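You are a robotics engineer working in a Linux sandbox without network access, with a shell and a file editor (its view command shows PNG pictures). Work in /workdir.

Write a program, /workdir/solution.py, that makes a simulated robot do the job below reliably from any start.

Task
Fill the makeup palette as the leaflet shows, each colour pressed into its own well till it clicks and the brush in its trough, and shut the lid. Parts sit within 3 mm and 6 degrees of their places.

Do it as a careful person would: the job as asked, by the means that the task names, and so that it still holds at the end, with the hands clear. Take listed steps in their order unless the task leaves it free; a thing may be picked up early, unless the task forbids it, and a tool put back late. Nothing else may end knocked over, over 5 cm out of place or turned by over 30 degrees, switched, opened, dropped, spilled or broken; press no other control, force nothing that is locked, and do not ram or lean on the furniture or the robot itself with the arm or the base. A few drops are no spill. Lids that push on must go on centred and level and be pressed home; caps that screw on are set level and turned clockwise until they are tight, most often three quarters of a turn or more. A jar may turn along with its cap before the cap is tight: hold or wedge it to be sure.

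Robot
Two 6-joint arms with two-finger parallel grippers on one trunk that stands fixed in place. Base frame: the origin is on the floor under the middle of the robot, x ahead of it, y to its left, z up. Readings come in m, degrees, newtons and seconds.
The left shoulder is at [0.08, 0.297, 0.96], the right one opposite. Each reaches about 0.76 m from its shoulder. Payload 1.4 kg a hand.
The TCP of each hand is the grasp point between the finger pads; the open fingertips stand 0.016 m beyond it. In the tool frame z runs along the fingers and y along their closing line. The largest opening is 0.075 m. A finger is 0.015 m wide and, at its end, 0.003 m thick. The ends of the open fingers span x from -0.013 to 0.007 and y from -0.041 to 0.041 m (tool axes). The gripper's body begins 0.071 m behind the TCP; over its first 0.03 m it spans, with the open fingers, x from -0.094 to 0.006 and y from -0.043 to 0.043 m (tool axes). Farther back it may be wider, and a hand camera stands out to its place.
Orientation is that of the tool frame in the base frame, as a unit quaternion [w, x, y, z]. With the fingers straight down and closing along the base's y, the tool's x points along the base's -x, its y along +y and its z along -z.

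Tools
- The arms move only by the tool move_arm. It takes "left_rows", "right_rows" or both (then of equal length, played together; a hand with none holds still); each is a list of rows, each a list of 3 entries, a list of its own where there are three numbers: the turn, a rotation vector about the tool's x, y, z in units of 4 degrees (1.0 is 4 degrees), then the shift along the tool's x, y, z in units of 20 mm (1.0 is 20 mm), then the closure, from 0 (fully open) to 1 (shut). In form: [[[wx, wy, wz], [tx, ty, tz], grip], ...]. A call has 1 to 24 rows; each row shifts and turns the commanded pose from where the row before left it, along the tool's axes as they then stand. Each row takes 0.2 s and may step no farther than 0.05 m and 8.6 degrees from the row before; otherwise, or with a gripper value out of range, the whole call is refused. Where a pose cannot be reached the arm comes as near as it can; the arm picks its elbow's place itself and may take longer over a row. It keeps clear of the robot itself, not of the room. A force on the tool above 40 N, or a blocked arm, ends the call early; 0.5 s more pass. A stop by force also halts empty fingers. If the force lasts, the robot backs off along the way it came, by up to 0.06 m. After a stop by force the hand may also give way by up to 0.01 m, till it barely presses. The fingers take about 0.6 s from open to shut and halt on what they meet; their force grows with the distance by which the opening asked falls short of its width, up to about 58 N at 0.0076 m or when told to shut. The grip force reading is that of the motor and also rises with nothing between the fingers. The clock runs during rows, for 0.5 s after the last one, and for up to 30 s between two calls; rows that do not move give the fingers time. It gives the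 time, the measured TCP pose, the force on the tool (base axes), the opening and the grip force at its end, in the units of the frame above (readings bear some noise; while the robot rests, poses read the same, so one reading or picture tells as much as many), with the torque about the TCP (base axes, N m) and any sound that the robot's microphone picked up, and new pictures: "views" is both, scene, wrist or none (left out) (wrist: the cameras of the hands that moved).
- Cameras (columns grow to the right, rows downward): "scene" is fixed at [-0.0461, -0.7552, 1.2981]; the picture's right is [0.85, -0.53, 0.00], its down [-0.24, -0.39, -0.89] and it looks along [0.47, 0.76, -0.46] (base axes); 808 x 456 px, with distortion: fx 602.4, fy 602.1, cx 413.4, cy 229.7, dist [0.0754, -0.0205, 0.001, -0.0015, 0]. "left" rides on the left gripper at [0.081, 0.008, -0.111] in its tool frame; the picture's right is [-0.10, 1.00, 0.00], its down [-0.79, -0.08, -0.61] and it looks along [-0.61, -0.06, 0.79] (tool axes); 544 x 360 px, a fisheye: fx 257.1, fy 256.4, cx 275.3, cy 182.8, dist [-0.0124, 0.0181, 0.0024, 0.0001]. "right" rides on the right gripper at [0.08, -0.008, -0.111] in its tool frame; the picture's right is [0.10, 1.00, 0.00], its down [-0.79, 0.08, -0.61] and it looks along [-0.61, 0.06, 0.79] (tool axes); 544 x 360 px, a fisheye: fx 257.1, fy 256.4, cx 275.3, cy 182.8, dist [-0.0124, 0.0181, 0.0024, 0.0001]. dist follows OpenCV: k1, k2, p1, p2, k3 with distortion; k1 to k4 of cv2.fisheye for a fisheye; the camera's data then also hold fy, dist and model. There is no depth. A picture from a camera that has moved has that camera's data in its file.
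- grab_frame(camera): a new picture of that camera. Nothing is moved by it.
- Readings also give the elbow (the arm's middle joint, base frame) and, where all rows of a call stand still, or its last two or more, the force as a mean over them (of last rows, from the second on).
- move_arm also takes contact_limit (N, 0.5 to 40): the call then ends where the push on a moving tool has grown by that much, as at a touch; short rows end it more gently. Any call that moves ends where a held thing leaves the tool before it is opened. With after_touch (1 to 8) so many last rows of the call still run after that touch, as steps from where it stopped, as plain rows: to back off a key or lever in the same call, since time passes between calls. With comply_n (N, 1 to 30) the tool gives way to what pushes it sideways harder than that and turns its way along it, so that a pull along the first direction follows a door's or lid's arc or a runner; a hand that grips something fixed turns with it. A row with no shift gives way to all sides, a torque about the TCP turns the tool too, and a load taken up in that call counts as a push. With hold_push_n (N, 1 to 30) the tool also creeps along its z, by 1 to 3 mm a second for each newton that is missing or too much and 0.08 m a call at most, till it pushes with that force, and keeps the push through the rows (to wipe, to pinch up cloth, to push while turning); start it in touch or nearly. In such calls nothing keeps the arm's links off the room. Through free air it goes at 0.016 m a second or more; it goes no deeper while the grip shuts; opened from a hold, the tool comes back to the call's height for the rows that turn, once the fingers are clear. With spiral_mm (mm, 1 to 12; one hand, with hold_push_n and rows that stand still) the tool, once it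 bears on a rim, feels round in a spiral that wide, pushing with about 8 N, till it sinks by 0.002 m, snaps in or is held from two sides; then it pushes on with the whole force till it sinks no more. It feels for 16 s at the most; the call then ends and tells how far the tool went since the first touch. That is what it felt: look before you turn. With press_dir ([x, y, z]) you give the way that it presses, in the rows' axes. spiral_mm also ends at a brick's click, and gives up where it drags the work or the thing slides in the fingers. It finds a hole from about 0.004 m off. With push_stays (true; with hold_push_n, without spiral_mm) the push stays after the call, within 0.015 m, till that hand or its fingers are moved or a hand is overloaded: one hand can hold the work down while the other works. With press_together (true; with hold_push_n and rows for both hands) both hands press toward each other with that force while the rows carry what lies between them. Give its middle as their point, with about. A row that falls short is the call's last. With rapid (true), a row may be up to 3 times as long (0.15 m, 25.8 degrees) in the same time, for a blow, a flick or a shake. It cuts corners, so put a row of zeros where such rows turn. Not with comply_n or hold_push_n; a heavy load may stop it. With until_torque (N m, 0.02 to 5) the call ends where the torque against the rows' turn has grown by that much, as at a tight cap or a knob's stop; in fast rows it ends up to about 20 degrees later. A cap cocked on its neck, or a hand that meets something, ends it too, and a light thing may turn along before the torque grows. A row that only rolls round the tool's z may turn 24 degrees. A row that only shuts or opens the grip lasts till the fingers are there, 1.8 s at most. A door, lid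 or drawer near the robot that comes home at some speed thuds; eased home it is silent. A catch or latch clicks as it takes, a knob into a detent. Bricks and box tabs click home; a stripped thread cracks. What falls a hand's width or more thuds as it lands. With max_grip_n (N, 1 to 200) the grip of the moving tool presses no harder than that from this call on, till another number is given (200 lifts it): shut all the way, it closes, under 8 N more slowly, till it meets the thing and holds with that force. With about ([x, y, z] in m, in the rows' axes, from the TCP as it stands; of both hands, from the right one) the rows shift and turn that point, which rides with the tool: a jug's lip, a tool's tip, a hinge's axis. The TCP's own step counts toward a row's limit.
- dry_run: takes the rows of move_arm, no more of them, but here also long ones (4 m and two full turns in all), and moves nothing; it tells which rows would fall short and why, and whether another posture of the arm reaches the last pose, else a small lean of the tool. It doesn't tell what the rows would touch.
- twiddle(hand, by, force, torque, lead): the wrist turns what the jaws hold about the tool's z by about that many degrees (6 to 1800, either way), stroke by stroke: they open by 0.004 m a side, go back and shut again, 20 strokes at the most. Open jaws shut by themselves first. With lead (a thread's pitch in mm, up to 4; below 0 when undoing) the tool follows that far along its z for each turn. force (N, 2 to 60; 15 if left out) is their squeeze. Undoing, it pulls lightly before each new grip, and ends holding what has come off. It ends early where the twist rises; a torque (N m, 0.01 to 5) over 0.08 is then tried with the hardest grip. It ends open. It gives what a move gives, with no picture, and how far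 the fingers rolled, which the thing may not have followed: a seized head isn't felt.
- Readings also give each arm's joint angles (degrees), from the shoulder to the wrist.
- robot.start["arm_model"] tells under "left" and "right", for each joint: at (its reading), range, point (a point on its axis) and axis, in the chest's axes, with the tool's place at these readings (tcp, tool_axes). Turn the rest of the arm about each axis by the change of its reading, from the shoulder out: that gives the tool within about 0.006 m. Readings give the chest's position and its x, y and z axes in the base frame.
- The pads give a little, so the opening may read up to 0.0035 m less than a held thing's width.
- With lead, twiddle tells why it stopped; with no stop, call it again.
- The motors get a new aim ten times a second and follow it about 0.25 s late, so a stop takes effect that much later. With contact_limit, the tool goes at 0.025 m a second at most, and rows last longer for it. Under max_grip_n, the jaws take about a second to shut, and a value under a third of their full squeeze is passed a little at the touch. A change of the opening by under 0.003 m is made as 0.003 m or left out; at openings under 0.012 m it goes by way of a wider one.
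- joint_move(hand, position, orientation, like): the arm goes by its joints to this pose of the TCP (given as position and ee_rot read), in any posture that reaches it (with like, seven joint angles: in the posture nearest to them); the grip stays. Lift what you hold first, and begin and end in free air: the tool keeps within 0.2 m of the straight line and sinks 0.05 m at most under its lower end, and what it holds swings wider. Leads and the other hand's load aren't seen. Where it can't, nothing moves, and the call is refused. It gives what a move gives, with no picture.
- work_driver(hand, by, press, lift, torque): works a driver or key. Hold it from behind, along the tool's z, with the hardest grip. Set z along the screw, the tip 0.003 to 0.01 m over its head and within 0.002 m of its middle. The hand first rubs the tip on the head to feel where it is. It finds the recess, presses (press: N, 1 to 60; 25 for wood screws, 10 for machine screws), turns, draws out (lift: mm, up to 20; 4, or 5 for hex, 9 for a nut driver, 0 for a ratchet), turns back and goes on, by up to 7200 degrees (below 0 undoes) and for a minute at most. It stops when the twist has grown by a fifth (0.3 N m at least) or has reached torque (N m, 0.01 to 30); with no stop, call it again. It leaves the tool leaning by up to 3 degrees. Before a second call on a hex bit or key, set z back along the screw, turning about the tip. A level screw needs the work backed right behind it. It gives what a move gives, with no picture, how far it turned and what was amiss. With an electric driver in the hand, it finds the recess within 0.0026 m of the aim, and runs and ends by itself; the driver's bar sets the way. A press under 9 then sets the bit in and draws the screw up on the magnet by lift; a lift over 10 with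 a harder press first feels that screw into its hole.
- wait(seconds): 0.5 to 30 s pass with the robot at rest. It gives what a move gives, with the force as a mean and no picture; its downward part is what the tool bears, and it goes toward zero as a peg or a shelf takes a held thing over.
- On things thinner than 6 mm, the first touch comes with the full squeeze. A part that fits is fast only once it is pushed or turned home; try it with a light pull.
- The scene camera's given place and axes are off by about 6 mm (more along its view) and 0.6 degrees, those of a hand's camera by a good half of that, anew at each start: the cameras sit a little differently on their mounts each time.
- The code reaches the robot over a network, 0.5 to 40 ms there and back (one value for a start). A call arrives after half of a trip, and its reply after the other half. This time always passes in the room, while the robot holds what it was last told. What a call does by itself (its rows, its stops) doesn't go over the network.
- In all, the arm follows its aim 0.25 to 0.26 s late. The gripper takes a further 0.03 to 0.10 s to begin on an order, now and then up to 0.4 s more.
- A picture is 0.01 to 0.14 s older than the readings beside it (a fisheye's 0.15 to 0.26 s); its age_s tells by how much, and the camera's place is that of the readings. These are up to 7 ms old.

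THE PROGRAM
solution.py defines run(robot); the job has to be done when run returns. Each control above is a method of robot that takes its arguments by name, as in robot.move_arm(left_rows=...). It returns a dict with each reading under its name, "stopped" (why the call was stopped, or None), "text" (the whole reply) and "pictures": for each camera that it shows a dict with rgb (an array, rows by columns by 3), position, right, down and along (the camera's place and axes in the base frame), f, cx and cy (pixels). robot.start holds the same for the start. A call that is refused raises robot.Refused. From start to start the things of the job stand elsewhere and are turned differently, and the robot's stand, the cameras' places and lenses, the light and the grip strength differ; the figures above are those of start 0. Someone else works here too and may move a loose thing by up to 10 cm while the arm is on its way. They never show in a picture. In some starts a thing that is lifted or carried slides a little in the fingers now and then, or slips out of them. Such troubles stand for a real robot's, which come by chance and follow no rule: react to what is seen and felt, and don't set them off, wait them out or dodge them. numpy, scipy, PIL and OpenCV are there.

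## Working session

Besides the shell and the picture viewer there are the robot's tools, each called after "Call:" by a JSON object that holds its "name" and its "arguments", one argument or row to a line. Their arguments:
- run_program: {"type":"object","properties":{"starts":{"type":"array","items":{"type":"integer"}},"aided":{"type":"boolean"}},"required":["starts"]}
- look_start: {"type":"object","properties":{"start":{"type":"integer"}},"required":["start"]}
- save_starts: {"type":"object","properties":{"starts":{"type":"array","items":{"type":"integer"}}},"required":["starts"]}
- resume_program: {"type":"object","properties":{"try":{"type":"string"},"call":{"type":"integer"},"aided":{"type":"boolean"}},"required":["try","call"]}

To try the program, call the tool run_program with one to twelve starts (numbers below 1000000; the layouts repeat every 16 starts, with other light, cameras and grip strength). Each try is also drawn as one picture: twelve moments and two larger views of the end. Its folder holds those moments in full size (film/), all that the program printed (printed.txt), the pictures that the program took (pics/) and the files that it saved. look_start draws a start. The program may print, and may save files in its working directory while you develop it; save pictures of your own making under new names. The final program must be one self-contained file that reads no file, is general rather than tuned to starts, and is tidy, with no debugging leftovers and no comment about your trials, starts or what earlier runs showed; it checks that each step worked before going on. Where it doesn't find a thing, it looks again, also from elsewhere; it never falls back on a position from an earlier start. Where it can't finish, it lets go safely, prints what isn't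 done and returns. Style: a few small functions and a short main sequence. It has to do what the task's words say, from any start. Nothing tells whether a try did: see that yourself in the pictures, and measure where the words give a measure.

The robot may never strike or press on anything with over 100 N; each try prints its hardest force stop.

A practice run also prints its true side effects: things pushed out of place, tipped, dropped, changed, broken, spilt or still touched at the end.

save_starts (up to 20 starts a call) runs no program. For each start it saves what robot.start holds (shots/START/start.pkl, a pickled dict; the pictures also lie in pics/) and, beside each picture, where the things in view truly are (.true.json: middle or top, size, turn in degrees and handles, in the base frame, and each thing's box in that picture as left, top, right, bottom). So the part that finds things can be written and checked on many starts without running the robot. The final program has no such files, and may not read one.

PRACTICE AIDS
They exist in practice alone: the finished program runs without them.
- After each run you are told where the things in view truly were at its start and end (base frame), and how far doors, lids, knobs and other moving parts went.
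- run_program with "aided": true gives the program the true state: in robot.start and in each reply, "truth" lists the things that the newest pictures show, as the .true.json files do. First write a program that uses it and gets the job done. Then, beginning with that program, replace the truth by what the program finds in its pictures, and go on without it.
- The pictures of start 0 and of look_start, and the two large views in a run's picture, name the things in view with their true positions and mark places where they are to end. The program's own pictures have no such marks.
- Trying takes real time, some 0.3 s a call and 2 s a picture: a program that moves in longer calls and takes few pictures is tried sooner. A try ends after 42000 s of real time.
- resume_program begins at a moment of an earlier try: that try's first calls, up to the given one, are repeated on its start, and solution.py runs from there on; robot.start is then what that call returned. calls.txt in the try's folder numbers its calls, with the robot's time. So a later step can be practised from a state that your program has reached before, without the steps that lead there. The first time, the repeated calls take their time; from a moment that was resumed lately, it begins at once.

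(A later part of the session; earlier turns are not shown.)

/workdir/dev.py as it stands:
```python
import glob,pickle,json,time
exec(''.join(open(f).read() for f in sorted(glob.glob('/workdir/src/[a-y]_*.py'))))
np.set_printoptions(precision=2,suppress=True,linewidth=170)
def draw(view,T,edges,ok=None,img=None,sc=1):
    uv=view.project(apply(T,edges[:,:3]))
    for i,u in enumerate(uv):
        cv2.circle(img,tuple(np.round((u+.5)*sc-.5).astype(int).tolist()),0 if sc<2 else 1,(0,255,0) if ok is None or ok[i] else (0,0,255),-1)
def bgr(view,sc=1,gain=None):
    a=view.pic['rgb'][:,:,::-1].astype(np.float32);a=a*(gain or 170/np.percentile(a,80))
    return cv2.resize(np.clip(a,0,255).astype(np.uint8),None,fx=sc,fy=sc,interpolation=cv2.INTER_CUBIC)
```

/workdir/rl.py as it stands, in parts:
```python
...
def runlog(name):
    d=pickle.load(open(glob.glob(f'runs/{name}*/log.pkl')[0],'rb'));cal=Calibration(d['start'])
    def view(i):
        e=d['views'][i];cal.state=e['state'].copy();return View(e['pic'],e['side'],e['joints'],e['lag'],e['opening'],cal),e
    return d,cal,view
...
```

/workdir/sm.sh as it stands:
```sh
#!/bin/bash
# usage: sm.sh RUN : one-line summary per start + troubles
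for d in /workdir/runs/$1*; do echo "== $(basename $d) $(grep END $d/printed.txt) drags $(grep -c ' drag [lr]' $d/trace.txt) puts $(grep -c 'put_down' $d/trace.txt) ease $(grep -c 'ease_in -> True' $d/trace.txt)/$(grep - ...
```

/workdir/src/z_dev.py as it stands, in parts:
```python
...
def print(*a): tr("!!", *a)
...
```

Call:
{"name": "run_program", "arguments": {
  "starts": [76,69,67,70,71,72],
  "aided": true
}}

```text
start 76: the program ran to its end; ended at 1192 s after 816 calls; force stops 0; side effects: none; picture: runs/029_start76/film.png
truly, at the start (base frame, m): makeup palette middle [0.474, -0.029, 0.746], turned -92.0 degrees; palette brush middle [0.614, -0.213, 0.746], turned -161.0 degrees; eye shadow pan middle [0.591, 0.081, 0.746], turned -28.0 degrees; eye shadow pan middle [0.557, 0.181, 0.746], turned -52.0 degrees; eye shadow pan middle [0.416, 0.226, 0.746], turned -21.0 degrees; eye shadow pan middle [0.345, 0.064, 0.746], turned -43.0 degrees; eye shadow pan middle [0.379, 0.168, 0.746], turned -148.0 degrees; eye shadow pan middle [0.478, 0.201, 0.746], turned 90.0 degrees; eye shadow pan middle [0.588, 0.274, 0.746], turned 163.0 degrees; eye shadow pan middle [0.44, 0.347, 0.746], turned -42.0 degrees; blush pan middle [0.663, -0.078, 0.746], turned 13.0 degrees; blush pan middle [0.593, -0.34, 0.746], turned 71.0 degrees; blush pan middle [0.485, -0.228, 0.746], turned -91.0 degrees; blush pan middle [0.365, -0.239, 0.746], turned 46.0 degrees; palette lid middle [0.593, -0.034, 0.814], turned to 118.0 degrees (shut 0.0, open 118.0); door lever middle [0.189, 0.572, 1.021], turned to -0.0 degrees (shut 0.0, open 40.0)
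truly, at the end (base frame, m): makeup palette middle [0.445, -0.016, 0.746], turned -49.0 degrees; palette brush middle [0.506, -0.088, 0.752], turned 40.0 degrees; eye shadow pan middle [0.419, 0.083, 0.753], turned 41.0 degrees; eye shadow pan middle [0.449, 0.048, 0.753], turned 41.0 degrees; eye shadow pan middle [0.479, 0.014, 0.753], turned -140.0 degrees; eye shadow pan middle [0.509, -0.021, 0.753], turned -49.0 degrees; eye shadow pan middle [0.386, 0.054, 0.753], turned -139.0 degrees; eye shadow pan middle [0.416, 0.02, 0.753], turned 41.0 degrees; eye shadow pan middle [0.446, -0.015, 0.753], turned 131.0 degrees; eye shadow pan middle [0.476, -0.05, 0.753], turned -49.0 degrees; blush pan middle [0.352, 0.025, 0.752], turned 142.0 degrees; blush pan middle [0.382, -0.01, 0.752], turned 109.0 degrees; blush pan middle [0.412, -0.045, 0.752], turned -50.0 degrees; blush pan middle [0.442, -0.079, 0.752], turned 89.0 degrees; door lever middle [0.189, 0.572, 1.021], turned to -0.0 degrees (shut 0.0, open 40.0); door middle [-0.1, 0.572, 0.999], turned to 0.0 degrees (shut 0.0, open 100.0)
truly, parts that move: palette lid turns from 0 (shut) to 118 (open) degrees: 118 at the start, -0 to 118 on the way, -0 at the end; door lever turns from 0 (shut) to 40 (open) degrees: -0 at the start, -0 to -0 on the way, -0 at the end; door turns from 0 (shut) to 100 (open) degrees: 0 at the start, 0 to 0 on the way, 0 at the end
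END t 1192.0 calls 816 empty [] lid 0

start 69: the program ran to its end; ended at 2489 s after 1524 calls; force stops 0; side effects: none; picture: runs/029_start69/film.png
truly, at the start (base frame, m): makeup palette middle [0.638, -0.053, 0.746], turned 71.0 degrees; palette brush middle [0.676, -0.26, 0.746], turned -151.0 degrees; eye shadow pan middle [0.518, 0.138, 0.746], turned -134.0 degrees; eye shadow pan middle [0.49, 0.279, 0.746], turned -163.0 degrees; eye shadow pan middle [0.622, 0.38, 0.746], turned 137.0 degrees; eye shadow pan middle [0.448, 0.123, 0.746], turned -91.0 degrees; eye shadow pan middle [0.567, 0.258, 0.746], turned -109.0 degrees; eye shadow pan middle [0.521, 0.443, 0.746], turned -137.0 degrees; eye shadow pan middle [0.437, 0.366, 0.746], turned -155.0 degrees; eye shadow pan middle [0.573, 0.313, 0.746], turned -87.0 degrees; blush pan middle [0.464, 0.035, 0.746], turned -19.0 degrees; blush pan middle [0.411, -0.157, 0.746], turned 63.0 degrees; blush pan middle [0.539, -0.354, 0.746], turned -25.0 degrees; blush pan middle [0.483, -0.268, 0.746], turned 171.0 degrees; door lever middle [0.239, 0.622, 1.021], turned to -0.0 degrees (shut 0.0, open 40.0); palette lid middle [0.525, -0.015, 0.814], turned to 118.0 degrees (shut 0.0, open 118.0)
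truly, at the end (base frame, m): makeup palette middle [0.466, -0.012, 0.746], turned 80.0 degrees; palette brush middle [0.676, -0.26, 0.746], turned -151.0 degrees; eye shadow pan middle [0.406, -0.096, 0.753], turned -99.0 degrees; eye shadow pan middle [0.414, -0.05, 0.753], turned 170.0 degrees; eye shadow pan middle [0.422, -0.005, 0.753], turned 81.0 degrees; eye shadow pan middle [0.429, 0.04, 0.753], turned -10.0 degrees; eye shadow pan middle [0.45, -0.103, 0.753], turned 171.0 degrees; eye shadow pan middle [0.457, -0.058, 0.752], turned 170.0 degrees; eye shadow pan middle [0.465, -0.012, 0.752], turned 170.0 degrees; eye shadow pan middle [0.473, 0.033, 0.753], turned -10.0 degrees; blush pan middle [0.494, -0.11, 0.752], turned -13.0 degrees; blush pan middle [0.56, -0.167, 0.755], turned -136.0 degrees; blush pan middle [0.539, -0.354, 0.746], turned -25.0 degrees; blush pan middle [0.483, -0.268, 0.746], turned 171.0 degrees; palette lid middle [0.349, 0.007, 0.814], turned to 118.0 degrees (shut 0.0, open 118.0); door middle [-0.05, 0.622, 0.999], turned to 0.0 degrees (shut 0.0, open 100.0)
truly, parts that move: door lever turns from 0 (shut) to 40 (open) degrees: -0 at the start, -0 to -0 on the way, -0 at the end; palette lid turns from 0 (shut) to 118 (open) degrees: 118 at the start, 117.8 to 118 on the way, 118 at the end; door turns from 0 (shut) to 100 (open) degrees: 0 at the start, 0 to 0 on the way, 0 at the end
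END t 2489.2 calls 1524 empty [9, 10, 11, 12] lid 2.059488517353309

start 67: the program ran to its end; ended at 825 s after 587 calls; force stops 0; side effects: none; picture: runs/029_start67/film.png
truly, at the start (base frame, m): makeup palette middle [0.471, -0.118, 0.746], turned 170.0 degrees; palette brush middle [0.384, -0.299, 0.746], turned -77.0 degrees; eye shadow pan middle [0.327, 0.009, 0.746], turned 91.0 degrees; eye shadow pan middle [0.269, 0.14, 0.746], turned 69.0 degrees; eye shadow pan middle [0.506, 0.009, 0.746], turned -55.0 degrees; eye shadow pan middle [0.434, 0.03, 0.746], turned 16.0 degrees; eye shadow pan middle [0.446, 0.099, 0.746], turned -102.0 degrees; eye shadow pan middle [0.393, 0.141, 0.746], turned -167.0 degrees; eye shadow pan middle [0.402, 0.25, 0.746], turned -29.0 degrees; eye shadow pan middle [0.263, 0.27, 0.746], turned -29.0 degrees; blush pan middle [0.271, 0.01, 0.746], turned 35.0 degrees; blush pan middle [0.298, -0.08, 0.746], turned -109.0 degrees; blush pan middle [0.274, -0.16, 0.746], turned -63.0 degrees; blush pan middle [0.309, -0.339, 0.746], turned -9.0 degrees; palette lid middle [0.451, -0.235, 0.814], turned to 118.0 degrees (shut 0.0, open 118.0); palette leaflet middle [0.63, 0.305, 0.873], turned -89.0 degrees
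truly, at the end (base frame, m): makeup palette middle [0.469, -0.038, 0.746], turned 149.0 degrees; palette brush middle [0.389, 0.013, 0.752], turned -121.0 degrees; eye shadow pan middle [0.524, -0.124, 0.753], turned 59.0 degrees; eye shadow pan middle [0.485, -0.1, 0.753], turned -31.0 degrees; eye shadow pan middle [0.446, -0.077, 0.753], turned -122.0 degrees; eye shadow pan middle [0.406, -0.053, 0.753], turned -32.0 degrees; eye shadow pan middle [0.547, -0.087, 0.753], turned 149.0 degrees; eye shadow pan middle [0.508, -0.063, 0.753], turned 149.0 degrees; eye shadow pan middle [0.468, -0.039, 0.753], turned -122.0 degrees; eye shadow pan middle [0.429, -0.015, 0.753], turned -122.0 degrees; blush pan middle [0.57, -0.048, 0.752], turned -44.0 degrees; blush pan middle [0.531, -0.024, 0.752], turned -180.0 degrees; blush pan middle [0.492, 0.0, 0.752], turned 134.0 degrees; blush pan middle [0.452, 0.023, 0.752], turned -20.0 degrees; door lever middle [0.089, 0.572, 1.021], turned to -0.0 degrees (shut 0.0, open 40.0); palette leaflet middle [0.63, 0.305, 0.873], turned -89.0 degrees
truly, parts that move: palette lid turns from 0 (shut) to 118 (open) degrees: 118 at the start, -0 to 118 on the way, -0 at the end; door lever turns from 0 (shut) to 40 (open) degrees: -0 at the start, -0 to -0 on the way, -0 at the end
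END t 825.2 calls 587 empty [] lid 0

start 70: the program ran to its end; ended at 864 s after 648 calls; force stops 0; side effects: none; picture: runs/029_start70/film.png
truly, at the start (base frame, m): makeup palette middle [0.513, -0.05, 0.746], turned -93.0 degrees; palette brush middle [0.441, -0.214, 0.746], turned -2.0 degrees; eye shadow pan middle [0.44, 0.155, 0.746], turned 167.0 degrees; eye shadow pan middle [0.372, 0.128, 0.746], turned -37.0 degrees; eye shadow pan middle [0.507, 0.253, 0.746], turned 1.0 degrees; eye shadow pan middle [0.482, 0.348, 0.746], turned -8.0 degrees; eye shadow pan middle [0.567, 0.138, 0.746], turned 130.0 degrees; eye shadow pan middle [0.512, 0.115, 0.746], turned 151.0 degrees; eye shadow pan middle [0.349, 0.185, 0.746], turned 36.0 degrees; eye shadow pan middle [0.371, 0.03, 0.746], turned 102.0 degrees; blush pan middle [0.382, -0.267, 0.746], turned -156.0 degrees; blush pan middle [0.378, -0.129, 0.746], turned 42.0 degrees; blush pan middle [0.733, -0.218, 0.746], turned 116.0 degrees; blush pan middle [0.619, -0.21, 0.746], turned 21.0 degrees; palette lid middle [0.632, -0.055, 0.814], turned to 118.0 degrees (shut 0.0, open 118.0)
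truly, at the end (base frame, m): makeup palette middle [0.46, -0.03, 0.746], turned -57.0 degrees; palette brush middle [0.513, -0.108, 0.752], turned 33.0 degrees; eye shadow pan middle [0.447, 0.072, 0.753], turned -57.0 degrees; eye shadow pan middle [0.473, 0.033, 0.753], turned 34.0 degrees; eye shadow pan middle [0.498, -0.005, 0.753], turned -57.0 degrees; eye shadow pan middle [0.523, -0.044, 0.753], turned -146.0 degrees; eye shadow pan middle [0.411, 0.048, 0.753], turned 123.0 degrees; eye shadow pan middle [0.436, 0.009, 0.753], turned 123.0 degrees; eye shadow pan middle [0.461, -0.029, 0.753], turned 34.0 degrees; eye shadow pan middle [0.486, -0.068, 0.753], turned 124.0 degrees; blush pan middle [0.373, 0.023, 0.752], turned -158.0 degrees; blush pan middle [0.398, -0.016, 0.752], turned 53.0 degrees; blush pan middle [0.423, -0.054, 0.752], turned 75.0 degrees; blush pan middle [0.449, -0.093, 0.752], turned 61.0 degrees; door lever middle [0.189, 0.572, 1.021], turned to -0.0 degrees (shut 0.0, open 40.0); palette lid middle [0.459, -0.03, 0.762], turned to -0.0 degrees (shut 0.0, open 118.0)
truly, parts that move: palette lid turns from 0 (shut) to 118 (open) degrees: 118 at the start, -0 to 118 on the way, -0 at the end; door lever turns from 0 (shut) to 40 (open) degrees: -0 at the start, -0 to -0 on the way, -0 at the end; door turns from 0 (shut) to 100 (open) degrees: 0 at the start, 0 to 0 on the way, 0 at the end
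END t 863.5 calls 648 empty [] lid 0

start 71: the program ran to its end; ended at 1124 s after 845 calls; force stops 0; side effects: none; picture: runs/029_start71/film.png
truly, at the start (base frame, m): makeup palette middle [0.578, -0.129, 0.746], turned -93.0 degrees; palette brush middle [0.493, -0.335, 0.746], turned -162.0 degrees; eye shadow pan middle [0.451, 0.215, 0.746], turned -31.0 degrees; eye shadow pan middle [0.464, -0.119, 0.746], turned 171.0 degrees; eye shadow pan middle [0.572, 0.15, 0.746], turned 142.0 degrees; eye shadow pan middle [0.534, 0.236, 0.746], turned -37.0 degrees; eye shadow pan middle [0.429, -0.173, 0.746], turned -83.0 degrees; eye shadow pan middle [0.409, -0.273, 0.746], turned -73.0 degrees; eye shadow pan middle [0.514, 0.09, 0.746], turned 68.0 degrees; eye shadow pan middle [0.45, -0.03, 0.746], turned -51.0 degrees; blush pan middle [0.417, -0.429, 0.746], turned -132.0 degrees; blush pan middle [0.717, -0.373, 0.746], turned 126.0 degrees; blush pan middle [0.462, -0.264, 0.746], turned -169.0 degrees; blush pan middle [0.615, -0.323, 0.746], turned -11.0 degrees; palette lid middle [0.697, -0.134, 0.814], turned to 118.0 degrees (shut 0.0, open 118.0); door lever middle [0.239, 0.472, 1.021], turned to -0.0 degrees (shut 0.0, open 40.0)
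truly, at the end (base frame, m): makeup palette middle [0.523, -0.122, 0.746], turned -36.0 degrees; palette brush middle [0.599, -0.178, 0.752], turned 53.0 degrees; eye shadow pan middle [0.475, -0.032, 0.753], turned -126.0 degrees; eye shadow pan middle [0.512, -0.059, 0.753], turned -126.0 degrees; eye shadow pan middle [0.549, -0.086, 0.753], turned -127.0 degrees; eye shadow pan middle [0.586, -0.113, 0.753], turned -36.0 degrees; eye shadow pan middle [0.449, -0.067, 0.753], turned -36.0 degrees; eye shadow pan middle [0.486, -0.094, 0.753], turned -36.0 degrees; eye shadow pan middle [0.523, -0.121, 0.753], turned 54.0 degrees; eye shadow pan middle [0.56, -0.149, 0.753], turned -36.0 degrees; blush pan middle [0.422, -0.103, 0.752], turned -83.0 degrees; blush pan middle [0.459, -0.13, 0.752], turned -163.0 degrees; blush pan middle [0.497, -0.158, 0.752], turned -118.0 degrees; blush pan middle [0.534, -0.185, 0.752], turned 20.0 degrees; door middle [-0.05, 0.472, 0.999], turned to 0.0 degrees (shut 0.0, open 100.0); palette lid middle [0.522, -0.123, 0.762], turned to -0.0 degrees (shut 0.0, open 118.0)
truly, parts that move: palette lid turns from 0 (shut) to 118 (open) degrees: 118 at the start, -0 to 118 on the way, -0 at the end; door lever turns from 0 (shut) to 40 (open) degrees: -0 at the start, -0 to -0 on the way, -0 at the end; door turns from 0 (shut) to 100 (open) degrees: 0 at the start, 0 to 0 on the way, 0 at the end
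END t 1124.2 calls 845 empty [] lid 0

start 72: the program ran to its end; ended at 1045 s after 747 calls; force stops 0; side effects: none; picture: runs/029_start72/film.png
truly, at the start (base frame, m): makeup palette middle [0.522, -0.077, 0.746], turned -91.0 degrees; palette brush middle [0.641, -0.265, 0.746], turned -5.0 degrees; eye shadow pan middle [0.553, 0.258, 0.746], turned 148.0 degrees; eye shadow pan middle [0.463, 0.147, 0.746], turned 84.0 degrees; eye shadow pan middle [0.401, 0.134, 0.746], turned 43.0 degrees; eye shadow pan middle [0.473, 0.213, 0.746], turned -143.0 degrees; eye shadow pan middle [0.373, -0.119, 0.746], turned 26.0 degrees; eye shadow pan middle [0.484, 0.096, 0.746], turned 80.0 degrees; eye shadow pan middle [0.398, 0.251, 0.746], turned -25.0 degrees; eye shadow pan middle [0.571, 0.33, 0.746], turned 99.0 degrees; blush pan middle [0.45, -0.258, 0.746], turned 26.0 degrees; blush pan middle [0.414, -0.439, 0.746], turned -21.0 degrees; blush pan middle [0.504, -0.359, 0.746], turned -12.0 degrees; blush pan middle [0.349, -0.229, 0.746], turned 54.0 degrees; palette leaflet middle [0.718, 0.232, 0.873], turned -92.0 degrees; door lever middle [0.189, 0.522, 1.021], turned to -0.0 degrees (shut 0.0, open 40.0)
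truly, at the end (base frame, m): makeup palette middle [0.484, -0.091, 0.746], turned -53.0 degrees; palette brush middle [0.54, -0.167, 0.752], turned 37.0 degrees; eye shadow pan middle [0.465, 0.01, 0.753], turned 127.0 degrees; eye shadow pan middle [0.493, -0.027, 0.753], turned -143.0 degrees; eye shadow pan middle [0.52, -0.064, 0.753], turned 37.0 degrees; eye shadow pan middle [0.548, -0.1, 0.753], turned -142.0 degrees; eye shadow pan middle [0.43, -0.017, 0.753], turned 127.0 degrees; eye shadow pan middle [0.457, -0.054, 0.753], turned -143.0 degrees; eye shadow pan middle [0.485, -0.09, 0.753], turned -53.0 degrees; eye shadow pan middle [0.513, -0.127, 0.753], turned 127.0 degrees; blush pan middle [0.394, -0.044, 0.752], turned 79.0 degrees; blush pan middle [0.422, -0.081, 0.752], turned 16.0 degrees; blush pan middle [0.449, -0.117, 0.752], turned 27.0 degrees; blush pan middle [0.477, -0.154, 0.752], turned 88.0 degrees; door lever middle [0.189, 0.522, 1.021], turned to -0.0 degrees (shut 0.0, open 40.0); palette lid middle [0.484, -0.091, 0.762], turned to -0.0 degrees (shut 0.0, open 118.0)
truly, parts that move: door lever turns from 0 (shut) to 40 (open) degrees: -0 at the start, -0 to -0 on the way, -0 at the end; palette lid turns from 0 (shut) to 118 (open) degrees: 118 at the start, -0 to 118 on the way, -0 at the end; door turns from 0 (shut) to 100 (open) degrees: 0 at the start, 0 to 0 on the way, 0 at the end
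END t 1044.7 calls 747 empty [] lid 0
```

```bash
cd /workdir; ./sm.sh 029 110 30; grep -n 'fill 9\|fill 8\|drag' runs/029_start69/trace.txt | cut -c1-140
```

```text
== 029_start67 END t 825.2 calls 587 empty [] lid 0 drags 1 puts 0 ease 13/13
 825.2 587 !! The palette is filled and shut.
== 029_start69 END t 2489.2 calls 1524 empty [9, 10, 11, 12] lid 2.059488517353309 drags 6 puts 12 ease 10/16
 904.1 611 !! Trouble: stopped in row 14 (right hand): the held thing left the tool; the commanded pose is now
1006.8 670 !! Trouble: stopped in row 9 (right hand): the held thing left the tool; the commanded pose is now 
1080.5 709 !! Trouble: stopped in row 10 (right hand): the held thing left the tool; the commanded pose is now
1153.0 747 !! Trouble: stopped in row 14 (right hand): the held thing left the tool; the commanded pose is now
1316.8 849 !! Trouble: the thing has moved
1394.4 891 !! Trouble: the thing has moved
1481.8 943 !! Trouble: the grip has missed
1488.6 946 !! Trouble: the thing has moved
1510.8 958 !! Trouble: the thing has moved
1531.3 970 !! Trouble: the thing has moved
1563.6 984 !! Trouble: the thing has moved
1584.2 993 !! Trouble: the thing has moved
1754.1 1112 !! Trouble: a thing doesn't sit right in its well
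1788.2 1137 !! Trouble: the thing has moved
1917.0 1240 !! Trouble: the thing doesn't go into its well
1930.5 1253 !! Trouble: the thing has moved
1998.8 1295 !! Trouble: the thing has moved
2019.7 1303 !! Trouble: the thing has moved
2095.4 1345 !! Trouble: the thing has moved
2188.1 1389 !! Trouble: the thing has moved
2206.5 1398 !! Trouble: the thing has moved
2345.3 1455 !! Trouble: a thing is not to be found
2433.8 1500 !! Trouble: the thing has moved
2458.8 1512 !! Trouble: the thing has moved
2484.6 1523 !! Trouble: the thing has moved
2489.2 1524 !! Not done: well 10 (round), well 11 (round), well 12 (round), well 13 (brush), the lid
== 029_start70 END t 863.5 calls 648 empty [] lid 0 drags 1 puts 3 ease 13/13
 863.5 648 !! The palette is filled and shut.
== 029_start71 END t 1124.2 calls 845 empty [] lid 0 drags 1 puts 7 ease 13/14
 124.4  81 !! Trouble: the palette has moved
 327.1 234 !! Trouble: the thing has moved
 578.6 435 !! Trouble: the fingers are at the wrong height
 947.4 717 !! Trouble: the fingers are at the wrong height
1124.2 845 !! The palette is filled and shut.
== 029_start72 END t 1044.7 calls 747 empty [] lid 0 drags 1 puts 2 ease 13/17
1044.7 747 !! The palette is filled and shut.
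== 029_start76 END t 1192.0 calls 816 empty [] lid 0 drags 2 puts 7 ease 13/13
  91.2  44 !! Trouble: there is no room for the palette
  91.2  44 !! Trouble: there is no room for the palette
 295.5 168 !! Trouble: the palette has moved
 541.9 345 !! Trouble: the thing has moved
1192.0 816 !! The palette is filled and shut.
196: 358.0 249 plan_drag -> ('(0.604,-0.142,29)', 'right', []) cpu 24
197: 358.0 249 drag right (0.643,-0.050,72) (0.604,-0.142,29)
205: 403.2 265 drag -> (0.601,-0.120,40)
435: 834.8 572 plan_drag -> ('(0.497,0.077,81)', 'right', [8]) cpu 10
457: 882.5 598 drag right (0.595,-0.122,39) (0.497,0.077,81)
490: 944.4 637 plan_drag -> ('(0.479,-0.023,97)', 'right', [9]) cpu 13
510: 983.9 657 drag right (0.537,0.019,59) (0.479,-0.023,97)
541:1045.8 696 plan_drag -> ('(0.475,-0.035,95)', 'right', []) cpu 14
542:1045.8 696 drag right (0.474,-0.056,60) (0.475,-0.035,95)
573:1119.0 735 plan_drag -> ('(0.464,-0.027,88)', 'right', []) cpu 13
574:1119.0 735 drag right (0.478,-0.045,67) (0.464,-0.027,88)
605:1192.8 773 plan_drag -> ('(0.466,-0.021,87)', 'right', []) cpu 13
606:1192.8 773 drag right (0.473,-0.027,74) (0.466,-0.021,87)
614:1227.9 787 drag -> (0.469,-0.013,81)
615:1227.9 787 fill 8 0.70 left 33.00
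655:1313.2 846 fill 9 0.01 right 12.00
718:1379.3 888 fill 9 0.01 right 12.00
777:1458.4 930 fill 9 0.21 right 12.00
790:1481.8 943 fill 9 0.01 right 12.00
812:1504.4 955 fill 9 0.01 right 12.00
834:1525.1 967 fill 9 0.01 right 12.00
858:1557.2 981 fill 9 0.01 right 12.00
875:1577.5 990 fill 9 0.01 right 12.00
933:1647.0 1032 fill 9 0.13 right 12.00
1004:1785.6 1134 fill 9 0.03 right 19.00
1021:1802.7 1143 fill 9 0.03 right 19.00
1077:1928.0 1250 fill 9 0.03 right 19.00
1134:1990.2 1292 fill 9 0.03 right 19.00
1147:2009.0 1299 fill 9 0.03 right 19.00
1212:2079.5 1342 fill 9 0.03 right 19.00
1278:2171.1 1386 fill 9 0.03 right 19.00
1295:2198.9 1395 fill 9 0.04 right 19.00
1448:2418.6 1497 fill 9 0.33 right 19.00
1470:2452.5 1509 fill 9 0.33 right 19.00
1488:2473.1 1519 fill 9 0.33 right 19.00
```

```bash
cd /workdir; sed -n '435,500p;615,800p' runs/029_start69/trace.txt | cut -c1-150
```

```text
 834.8 572 plan_drag -> ('(0.497,0.077,81)', 'right', [8]) cpu 10
 834.8 572 plan_relay -> 1.71
 834.8 572 route -> right 2 [ 240. -300. 1000.] yaw 0 tilt 0
 849.2 573 pick_up 8 (0.472,0.036,-16) 14
 850.2 574  route -> left 2 [462.3  53.5 811.8] yaw -61 tilt -44
 854.2 576  look -> #60 left
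 854.2 576  refit -> True
 854.2 576  notice -> [8]
 856.9 577  settle -> [-0.1 -1.9 -2. ]
 860.3 580  touch -> 4.00 err [ 1.5 -2.3  1.7] F 3.30
 860.3 580  feel -> True 1.79
 861.0 581  look -> #61 left
 861.0 581  refit -> True
 865.0 586  settle -> [ 1.6 -0.6  0. ]
 867.9 588 pick_up -> 28.80 [-1.3  0.  13.7]
 867.9 588 put_down (0.490,0.250,0)
 867.9 588  route -> left 2 [472.8 250.  797.3] yaw 0 tilt -44
 871.4 590  look -> #62 left
 871.4 590  check_load -> True x,y,z [-0.5  0.2 12.8] tilt 0.72 err vs palette [ 7.3 -5.1  0.9] true tilt 1
 876.0 594  touch -> 7.00 err [ 3.  -2.7 -0.6] F 3.60
 876.0 594  feel -> True 0.38
 878.8 597 route -> left 2 [ 240.  300. 1000.] yaw 0 tilt 0
 882.5 598 drag right (0.595,-0.122,39) (0.497,0.077,81)
 883.6 599  route -> right 3 [ 562.8 -191.2  812.9] yaw -51 tilt -26
 888.4 601  look -> #63 right
 888.4 601  check_palette -> True surprise 3.44 [ 5.3 -3.2  0.9]
 890.1 602  settle -> [ 1.  -1.6  0.6]
 895.3 607  touch -> 10.00 err [ 2.5  1.8 -0.7] F 6.50
 901.2 609  ** stopped in row 14 (right hand): the held thing left the tool; the commanded pose is now the measured one None
 902.3 610  ** None pop
 904.1 611  ** None snap
 904.1 611 !! Trouble: stopped in row 14 (right hand): the held thing left the tool; the commanded pose is now the measured one
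 906.4 613 tour
 906.4 613  route -> right 2 [ 240. -300. 1000.] yaw 0 tilt 0
 911.1 615  route -> left 2 [243.2 273.1 980. ] yaw 0 tilt 6
 913.0 617  look -> #64 left
 913.0 617  route -> left 2 [436.2 267.8 980. ] yaw 0 tilt -12
 915.9 619  look -> #65 left
 915.9 619  route -> left 2 [434.8 257.3 980. ] yaw -50 tilt -15
 919.0 621  look -> #66 left
 919.0 621  route -> left 2 [422.1  70.9 980. ] yaw -25 tilt -12
 922.1 623  look -> #67 left
 922.1 623  route -> left 2 [255.  64. 980.] yaw -20 tilt 3
 924.9 625  look -> #68 left
 924.9 625  route -> left 3 [ 240.  300. 1000.] yaw 0 tilt 0
 930.4 627  route -> right 2 [ 241.6 -260.6  980. ] yaw 0 tilt 6
 932.3 629  look -> #69 right
 932.3 629  route -> right 2 [ 430.2 -275.9  980. ] yaw 0 tilt -12
 935.2 631  look -> #70 right
 935.2 631  route -> right 2 [ 431.  -249.9  980. ] yaw 50 tilt -15
 938.3 633  look -> #71 right
 938.3 633  route -> right 2 [428.9 -84.4 980. ] yaw 25 tilt -12
 941.3 635  look -> #72 right
 941.3 635  route -> right 3 [262.8 -64.8 980. ] yaw 20 tilt 3
 944.4 637  look -> #73 right
 944.4 637 plan_drag -> ('(0.479,-0.023,97)', 'right', [9]) cpu 13
 944.4 637 plan_relay -> 0.07
 944.4 637 pick_up 9 (0.416,-0.156,-1) 0
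 961.2 638  route -> right 2 [ 411.2 -156.   814. ] yaw -1 tilt -12
 964.5 640  look -> #74 right
 964.5 640  refit -> True
 964.5 640  notice -> [9, 11]
 967.0 641  settle -> [ 2.2 -1.1  1.4]
 970.2 644  touch -> 4.00 err [-1.9  2.1  1.3] F 6.50
 970.2 644  feel -> True 1.09
 971.0 645  look -> #75 right
1227.9 787 fill 8 0.70 left 33.00
1227.9 787  route -> right 2 [ 240. -300. 1000.] yaw 0 tilt 0
1231.9 788  pick_up 8 (0.494,0.248,-0) 0
1233.4 789   route -> left 2 [478.9 247.6 813.3] yaw -0 tilt -33
1237.1 791   look -> #112 left
1237.1 791   refit -> True
1237.1 791   notice -> [8]
1239.5 792   settle -> [-3.1 -4.  -0.7]
1242.7 795   touch -> 4.00 err [ 2.9  4.4 -0.6] F 6.40
1242.7 795   feel -> True 0.42
1243.4 796   look -> #113 left
1243.4 796   refit -> True
1245.3 798   settle -> [-3.7 -2.7 -1. ]
1248.2 800  pick_up -> 28.80 [ 3.8  0.  14.3]
1248.2 800  set_in 8
1248.2 800   route -> left 3 [ 494.5 -103.9  811.6] yaw -54 tilt -33
1252.9 802   look -> #114 left
1252.9 802   check_load -> True x,y,z [ 1.5  0.3 12.6] tilt 0.78 err vs palette [ 1.3 -2.1  2.6] true tilt 1
1252.9 802   check_palette -> True surprise 4.29 [ 0.4 -3.1  0.3]
1260.3 807   touch -> 10.00 err [15.7  0.7  2.1] F 3.80
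1260.3 807   ease_in (-1, 1)
1264.0 810    settle -> [-6.1 -5.   6.2]
1267.3 813    touch -> 4.00 err [11.   3.5  3.2] F 2.60
1272.2 816   ease_in -> False [ 2.2 15.3 -0.9  0.4 -0.5  1.3] F 6.80
1274.2 818   route -> left 2 [ 493.5 -101.2  809.8] yaw -54 tilt -33
1276.2 820   look -> #115 left
1276.2 820   check_load -> True x,y,z [ 1.7  0.4 12.2] tilt 2.02 err vs palette [ 0.7 -1.4  2.9] true tilt 2
1276.2 820   check_palette -> True surprise 3.54 [ 0.4 -3.1  0.3]
1280.4 823   touch -> 4.00 err [10.6  5.   2.9] F 3.50
1280.4 823   ease_in (-1, -1)
1283.8 826    settle -> [-5.9 -5.5  4.6]
1286.1 828    touch -> 1.00 err [8.4 5.9 2.7] F 2.30
1289.8 830   ease_in -> True [ 0.3  0.4 -5.1 -0.4  0.2  0. ] F 2.60
1293.4 833 press_home 8
1293.4 833  route -> left 2 [ 240.  300. 1000.] yaw 0 tilt 0
1299.6 835  route -> right 2 [ 497.6 -109.6  795.2] yaw -7 tilt -12
1304.0 837  settle -> [-0.   0.3 -0.7]
1306.8 840  touch -> 4.00 err [0.2 0.5 1.8] F 3.50
1310.5 844  ** None snap
1311.9 845  press -> True max F 18.40
1313.2 846 fill 9 0.01 right 12.00
1313.2 846  pick_up 9 (0.465,-0.197,0) 0
1314.5 847   route -> right 2 [ 460.6 -197.3  814. ] yaw 0 tilt -12
1316.8 849   look -> #116 right
1316.8 849   refit -> False
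1316.8 849   notice -> [10, 11]
1316.8 849 !! Trouble: the thing has moved
1316.8 849 look_at
1319.7 850  route -> right 2 [ 328.3 -220.5  876.5] yaw -44 tilt -37
1322.9 852  look -> #117 right
1322.9 852  check_palette -> True surprise 4.29 [ 1.1 -3.6  1.4]
1322.9 852 notice -> [10, 11, 12]
1322.9 852 look_at
1325.2 853  route -> right 2 [ 475.6 -130.6  863.2] yaw -38 tilt -29
1328.0 855  look -> #118 right
1328.0 855  check_palette -> True surprise 4.97 [ 0.1 -3.3  1.2]
1328.0 855 notice -> [10, 11, 12]
1328.0 855 look_at
1330.1 856  route -> right 2 [ 403.1 -203.3  883.4] yaw -30 tilt -24
1332.3 858  look -> #119 right
1332.3 858  check_palette -> True surprise 0.89 [ 0.3 -3.3  1.2]
1332.3 858 notice -> [10, 11, 12]
1332.3 858 look_at
1334.4 859  route -> right 2 [ 377.7 -270.4  891.5] yaw 28 tilt -37
1337.9 861  look -> #120 right
1337.9 861  check_palette -> True surprise 1.70 [ 0.4 -3.2  1.1]
1337.9 861 notice -> [10, 11, 12]
1337.9 861 look_at
1340.0 862  route -> right 2 [ 335.3 -255.9  902. ] yaw 6 tilt -32
1342.2 864  look -> #121 right
1342.2 864  check_palette -> True surprise 0.71 [ 0.5 -3.1  1.1]
1342.2 864 notice -> [10, 11, 12]
1342.2 864 tour
1342.2 864  route -> right 2 [ 240. -300. 1000.] yaw 0 tilt 0
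1347.1 866  route -> left 2 [250.9 269.3 980. ] yaw 0 tilt 6
1349.0 868  look -> #122 left
1349.0 868  route -> left 2 [434.8 267.7 980. ] yaw 0 tilt -12
1351.9 870  look -> #123 left
1351.9 870  route -> left 2 [444.  245.7 980. ] yaw -50 tilt -15
1355.0 872  look -> #124 left
1355.0 872  route -> left 2 [420.1  81.7 980. ] yaw -25 tilt -12
1357.9 874  look -> #125 left
1357.9 874  route -> left 3 [267.9  62.1 980. ] yaw -20 tilt 3
1361.5 876  look -> #126 left
1361.5 876  route -> left 3 [ 240.  300. 1000.] yaw 0 tilt 0
1365.5 878  route -> right 2 [ 245.3 -273.9  980. ] yaw 0 tilt 6
1367.4 880  look -> #127 right
1367.4 880  route -> right 2 [ 440.8 -270.9  980. ] yaw 0 tilt -12
1370.3 882  look -> #128 right
1370.3 882  route -> right 2 [ 443.  -248.2  980. ] yaw 50 tilt -15
1373.4 884  look -> #129 right
1373.4 884  route -> right 2 [412.  -87.3 980. ] yaw 25 tilt -12
1376.3 886  look -> #130 right
1376.3 886  route -> right 2 [257.5 -57.3 980. ] yaw 20 tilt 3
1379.3 888  look -> #131 right
1379.3 888 notice -> []
1379.3 888 notice -> [11]
1379.3 888 notice -> []
1379.3 888 notice -> [11]
1379.3 888 notice -> []
1379.3 888 notice -> [11]
1379.3 888 notice -> [10, 11, 12]
1379.3 888 notice -> [9, 10, 11, 12]
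1379.3 888 fill 9 0.01 right 12.00
1379.3 888  pick_up 9 (0.487,-0.216,0) 4
1389.9 889   route -> right 2 [ 487.2 -220.1  814. ] yaw 90 tilt -12
1394.4 891   look -> #132 right
1394.4 891   refit -> False
1394.4 891   notice -> [11, 12]
1394.4 891 !! Trouble: the thing has moved
1394.4 891 look_at
1396.6 892  route -> right 2 [ 405.7 -253.6  899.8] yaw -43 tilt -17
1402.1 894  look -> #133 right
1402.1 894  check_palette -> True surprise 6.10 [ 0.9 -3.3  1.1]
1402.1 894 notice -> [10, 11, 12]
1402.1 894 look_at
1404.2 895  route -> right 2 [ 483.9 -153.6  863.2] yaw -35 tilt -35
1406.7 897  look -> #134 right
1406.7 897  check_palette -> True surprise 1.96 [ 0.8 -3.1  1.1]
1406.7 897 notice -> [10, 11, 12]
1406.7 897 look_at
1408.8 898  route -> right 2 [ 437.4 -255.4  867.2] yaw -56 tilt -16
1411.1 900  look -> #135 right
1411.1 900  check_palette -> False surprise 0.82 [ 0.8 -3.1  1.1]
1411.1 900 notice -> [10, 11, 12]
1411.1 900 look_at
1413.3 901  route -> right 2 [ 346.9 -248.   905.6] yaw -53 tilt -27
1415.6 903  look -> #136 right
1415.6 903  check_palette -> True surprise 5.52 [ 1.  -3.3  1.2]
1415.6 903 notice -> [10, 11, 12]
1415.6 903 look_at
1417.8 904  route -> right 2 [ 384.5 -108.1  900.9] yaw -24 tilt -25
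1420.2 906  look -> #137 right
1420.2 906  check_palette -> True surprise 1.33 [ 0.8 -3.2  1.1]
1420.2 906 notice -> [10, 11, 12]
1420.2 906 tour
1420.2 906  route -> right 2 [ 240. -300. 1000.] yaw 0 tilt 0
1424.9 908  route -> left 2 [242.8 278.7 980. ] yaw 0 tilt 6
1426.8 910  look -> #138 left
1426.8 910  route -> left 2 [434.  273.3 980. ] yaw 0 tilt -12
1429.7 912  look -> #139 left
1429.7 912  route -> left 2 [449.4 258.2 980. ] yaw -50 tilt -15
1432.8 914  look -> #140 left
1432.8 914  route -> left 2 [410.   74.1 980. ] yaw -25 tilt -12
1435.9 916  look -> #141 left
1435.9 916  route -> left 2 [251.3  59.5 980. ] yaw -20 tilt 3
1438.7 918  look -> #142 left
1438.7 918  route -> left 3 [ 240.  300. 1000.] yaw 0 tilt 0
1443.2 920  route -> right 2 [ 256.7 -261.1  980. ] yaw 0 tilt 6
1445.1 922  look -> #143 right
1445.1 922  route -> right 2 [ 441.7 -278.   980. ] yaw 0 tilt -12
1448.1 924  look -> #144 right
1448.1 924  route -> right 2 [ 435.5 -254.4  980. ] yaw 50 tilt -15
1451.2 926  look -> #145 right
1451.2 926  route -> right 2 [420.1 -73.4 980. ] yaw 25 tilt -12
1454.3 928  look -> #146 right
1454.3 928  route -> right 3 [257.6 -57.2 980. ] yaw 20 tilt 3
1458.4 930  look -> #147 right
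1458.4 930 notice -> []
1458.4 930 notice -> [11]
1458.4 930 notice -> []
1458.4 930 notice -> [9, 10, 11]
1458.4 930 fill 9 0.21 right 12.00
1458.4 930  pick_up 9 (0.491,-0.232,0) 3
1464.5 931   route -> right 2 [ 489. -236.  814.] yaw 68 tilt -12
1468.7 933   look -> #148 right
1468.7 933   refit -> False
1468.7 933   notice -> [9, 11, 12]
1471.4 934   settle -> [-0.7  2.2 -0.9]
1474.6 937   touch -> 4.00 err [ 1.4 -2.2  0.4] F 4.00
1474.6 937   feel -> True 0.09
1475.4 938   look -> #149 right
1475.4 938   refit -> False
1477.2 940   settle -> [1.1 1.2 0.2]
1481.8 943 !! Trouble: the grip has missed
1481.8 943 fill 9 0.01 right 12.00
1481.8 943  pick_up 9 (0.487,-0.209,0) 13
1483.1 944   route -> right 2 [ 484.8 -205.   814.4] yaw -67 tilt -12
1488.6 946   look -> #150 right
1488.6 946   refit -> False
1488.6 946   notice -> [10, 11, 12]
1488.6 946 !! Trouble: the thing has moved
1488.6 946 look_at
1490.9 947  route -> right 2 [ 420.5 -229.8  863.9] yaw 7 tilt -29
1494.6 949  look -> #151 right
1494.6 949  check_palette -> True surprise 2.10 [ 0.8 -3.2  1.1]
```

```bash
cd /workdir; export OMP_NUM_THREADS=1 OPENBLAS_NUM_THREADS=1; sed -n '500,614p' runs/029_start69/trace.txt | grep -vE 'route|look ->' | cut -c1-150; cat > /tmp/a.py <<'E'
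from rl import *
np.set_printoptions(precision=1,suppress=True,linewidth=200)
d,cal,view=runlog('029_start69')
last=None
for i in list(range(600,990)):
    o=d['log'][i]['o'];T=o.get('truth',[])
    pal=[t for t in T if 'makeup' in t['name'] and 'yaw' in t]
    pans=[t for t in T if 'blush' in t['name'] and 'yaw' in t]
    s=str([(t['centre'],t['yaw'],t['tilt']) for t in pal])+str([(t['centre'],t['tilt']) for t in pans if t['centre'][1]<-.1 and t['centre'][1]>-.26])
    if s!=last: print(i,s)
    last=s
E
python /tmp/a.py | head -90
```

```text
 971.0 645  refit -> True
 972.9 647  settle -> [ 0.1 -1.8  0.5]
 975.5 649 pick_up -> 28.80 [-0.1  0.  11.6]
 975.5 649 put_down (0.465,-0.200,0)
 977.6 651  check_load -> True x,y,z [-0.4 -0.2 12.3] tilt 0.57 err vs palette [-1.4 -1.3 -0.5] true tilt 0
 980.9 654  touch -> 4.00 err [ 0.2  1.4 -0.5] F 5.40
 980.9 654  feel -> True 0.22
 983.9 657 drag right (0.537,0.019,59) (0.479,-0.023,97)
 989.2 660  check_palette -> True surprise 1.77 [ 3.1 -3.2  0.1]
 991.6 662  settle -> [-1.4 -1.3 -2.3]
 995.6 666  touch -> 7.00 err [0.7 1.7 0.1] F 3.60
 999.8 668  ** stopped in row 9 (right hand): the held thing left the tool; the commanded pose is now the measured one None
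1006.8 670 !! Trouble: stopped in row 9 (right hand): the held thing left the tool; the commanded pose is now the measured one
1009.1 672 tour
1045.8 696 plan_drag -> ('(0.475,-0.035,95)', 'right', []) cpu 14
1045.8 696 drag right (0.474,-0.056,60) (0.475,-0.035,95)
1067.1 699  check_palette -> True surprise 1.76 [ 1.4 -2.7  0.2]
1069.6 701  settle -> [ 1.1 -1.9 -0.2]
1073.3 705  touch -> 7.00 err [-0.7  2.9  0. ] F 3.90
1077.8 707  ** stopped in row 10 (right hand): the held thing left the tool; the commanded pose is now the measured one None
1080.5 709 !! Trouble: stopped in row 10 (right hand): the held thing left the tool; the commanded pose is now the measured one
1082.8 711 tour
1119.0 735 plan_drag -> ('(0.464,-0.027,88)', 'right', []) cpu 13
1119.0 735 drag right (0.478,-0.045,67) (0.464,-0.027,88)
1139.0 738  check_palette -> True surprise 1.81 [ 1.8 -2.2  0.7]
1141.4 740  settle -> [3.4 0.5 2.5]
1144.4 743  touch -> 4.00 err [-0.8  4.3  0. ] F 3.50
1150.3 745  ** stopped in row 14 (right hand): the held thing left the tool; the commanded pose is now the measured one None
1153.0 747 !! Trouble: stopped in row 14 (right hand): the held thing left the tool; the commanded pose is now the measured one
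1155.0 749 tour
1192.8 773 plan_drag -> ('(0.466,-0.021,87)', 'right', []) cpu 13
1192.8 773 drag right (0.473,-0.027,74) (0.466,-0.021,87)
1213.1 776  check_palette -> True surprise 1.44 [ 1.7 -2.  -0.1]
1214.8 777  settle -> [ 2.5 -1.7 -2.1]
1218.8 781  touch -> 7.00 err [1.5 2.1 0.4] F 3.20
1227.9 787  check_palette -> True surprise 0.52 [ 0.  -3.5  0. ]
1227.9 787 drag -> (0.469,-0.013,81)
600 [([0.588, -0.123, 0.746], 38.0, 0)][([0.411, -0.157, 0.746], 0)]
607 [([0.589, -0.122, 0.746], 39.0, 0)][([0.411, -0.157, 0.746], 0)]
608 [([0.53, 0.008, 0.746], 58.0, 0)][([0.411, -0.157, 0.746], 0)]
609 [([0.533, 0.018, 0.746], 59.0, 0)][([0.411, -0.157, 0.746], 0)]
647 [([0.533, 0.018, 0.746], 59.0, 0)][([0.413, -0.154, 0.747], 0)]
648 [([0.533, 0.018, 0.746], 59.0, 0)][([0.409, -0.155, 0.776], 0)]
649 [([0.533, 0.018, 0.746], 59.0, 0)][([0.457, -0.198, 0.78], 0)]
651 [([0.533, 0.018, 0.746], 59.0, 0)][([0.459, -0.198, 0.752], 0)]
652 [([0.533, 0.018, 0.746], 59.0, 0)][([0.46, -0.197, 0.746], 0)]
666 [([0.534, 0.018, 0.746], 59.0, 0)][([0.46, -0.197, 0.746], 0)]
667 [([0.531, 0.01, 0.746], 65.0, 0)][([0.46, -0.197, 0.746], 0)]
668 [([0.532, 0.011, 0.746], 65.0, 0)][([0.46, -0.197, 0.746], 0)]
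669 [([0.521, -0.001, 0.761], 64.0, 6)][([0.46, -0.197, 0.746], 0)]
670 [([0.51, -0.015, 0.771], 63.0, 10)][([0.46, -0.197, 0.746], 0)]
671 [([0.51, -0.018, 0.771], 63.0, 10)][([0.46, -0.197, 0.746], 0)]
672 [([0.471, -0.056, 0.746], 60.0, 0)][([0.48, -0.218, 0.755], 91)]
706 [([0.475, -0.046, 0.746], 66.0, 0)][([0.48, -0.218, 0.755], 91)]
743 [([0.475, -0.045, 0.746], 67.0, 0)][([0.48, -0.218, 0.755], 91)]
744 [([0.471, -0.028, 0.746], 73.0, 0)][([0.48, -0.218, 0.755], 91)]
745 [([0.471, -0.028, 0.746], 74.0, 0)][([0.48, -0.218, 0.755], 91)]
781 [([0.472, -0.027, 0.746], 74.0, 0)][([0.48, -0.218, 0.755], 91)]
782 [([0.466, -0.012, 0.746], 80.0, 0)][([0.48, -0.218, 0.755], 91)]
783 [([0.466, -0.012, 0.746], 81.0, 0)][([0.48, -0.218, 0.755], 91)]
802 [([0.466, -0.012, 0.746], 81.0, 0)][([0.495, -0.105, 0.764], 1), ([0.48, -0.218, 0.755], 91)]
803 [([0.466, -0.012, 0.746], 81.0, 0)][([0.497, -0.107, 0.758], 1), ([0.48, -0.218, 0.755], 91)]
804 [([0.466, -0.012, 0.746], 81.0, 0)][([0.498, -0.107, 0.758], 2), ([0.48, -0.218, 0.755], 91)]
805 [([0.466, -0.012, 0.746], 81.0, 0)][([0.499, -0.108, 0.758], 2), ([0.48, -0.218, 0.755], 91)]
806 [([0.466, -0.012, 0.746], 81.0, 0)][([0.502, -0.111, 0.758], 2), ([0.48, -0.218, 0.755], 91)]
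807 [([0.466, -0.012, 0.746], 81.0, 0)][([0.506, -0.109, 0.77], 2), ([0.48, -0.218, 0.755], 91)]
808 [([0.466, -0.012, 0.746], 81.0, 0)][([0.498, -0.109, 0.764], 18), ([0.48, -0.218, 0.755], 91)]
809 [([0.466, -0.012, 0.746], 81.0, 0)][([0.499, -0.109, 0.763], 18), ([0.48, -0.218, 0.755], 91)]
810 [([0.466, -0.012, 0.746], 81.0, 0)][([0.499, -0.111, 0.765], 18), ([0.48, -0.218, 0.755], 91)]
811 [([0.466, -0.012, 0.746], 81.0, 0)][([0.503, -0.111, 0.763], 19), ([0.48, -0.218, 0.755], 91)]
812 [([0.466, -0.012, 0.746], 81.0, 0)][([0.504, -0.111, 0.762], 19), ([0.48, -0.218, 0.755], 91)]
813 [([0.466, -0.012, 0.746], 81.0, 0)][([0.506, -0.107, 0.763], 20), ([0.48, -0.218, 0.755], 91)]
814 [([0.466, -0.012, 0.746], 81.0, 0)][([0.509, -0.102, 0.758], 1), ([0.48, -0.218, 0.755], 91)]
815 [([0.466, -0.012, 0.746], 81.0, 0)][([0.509, -0.102, 0.759], 1), ([0.48, -0.218, 0.755], 91)]
816 [([0.466, -0.012, 0.746], 81.0, 0)][([0.48, -0.218, 0.755], 91)]
820 [([0.466, -0.012, 0.746], 81.0, 0)][([0.496, -0.105, 0.766], 1), ([0.48, -0.218, 0.755], 91)]
821 [([0.466, -0.012, 0.746], 81.0, 0)][([0.496, -0.105, 0.758], 1), ([0.48, -0.218, 0.755], 91)]
822 [([0.466, -0.012, 0.746], 81.0, 0)][([0.497, -0.106, 0.758], 1), ([0.48, -0.218, 0.755], 91)]
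823 [([0.466, -0.012, 0.746], 81.0, 0)][([0.5, -0.103, 0.766], 1), ([0.48, -0.218, 0.755], 91)]
824 [([0.466, -0.012, 0.746], 81.0, 0)][([0.507, -0.103, 0.765], 20), ([0.48, -0.218, 0.755], 91)]
825 [([0.466, -0.012, 0.746], 81.0, 0)][([0.506, -0.104, 0.767], 20), ([0.48, -0.218, 0.755], 91)]
826 [([0.466, -0.012, 0.746], 81.0, 0)][([0.506, -0.107, 0.768], 20), ([0.48, -0.218, 0.755], 91)]
827 [([0.466, -0.012, 0.746], 81.0, 0)][([0.508, -0.104, 0.762], 20), ([0.48, -0.218, 0.755], 91)]
828 [([0.466, -0.012, 0.746], 81.0, 0)][([0.5, -0.105, 0.761], 21), ([0.48, -0.218, 0.755], 91)]
829 [([0.466, -0.012, 0.746], 80.0, 0)][([0.495, -0.11, 0.754], 0), ([0.48, -0.218, 0.755], 91)]
830 [([0.466, -0.012, 0.746], 80.0, 0)][([0.495, -0.11, 0.755], 0), ([0.48, -0.218, 0.755], 91)]
831 [([0.466, -0.012, 0.746], 80.0, 0)][([0.495, -0.11, 0.754], 0), ([0.48, -0.218, 0.755], 91)]
841 [([0.466, -0.012, 0.746], 80.0, 0)][([0.495, -0.11, 0.753], 0), ([0.48, -0.218, 0.755], 91)]
843 [([0.466, -0.012, 0.746], 80.0, 0)][([0.494, -0.11, 0.752], 0), ([0.48, -0.218, 0.755], 91)]
940 [([0.466, -0.012, 0.746], 80.0, 0)][([0.494, -0.11, 0.752], 0), ([0.388, -0.251, 0.755], 91)]
941 [([0.466, -0.012, 0.746], 80.0, 0)][([0.494, -0.11, 0.752], 0), ([0.386, -0.251, 0.755], 91)]
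```

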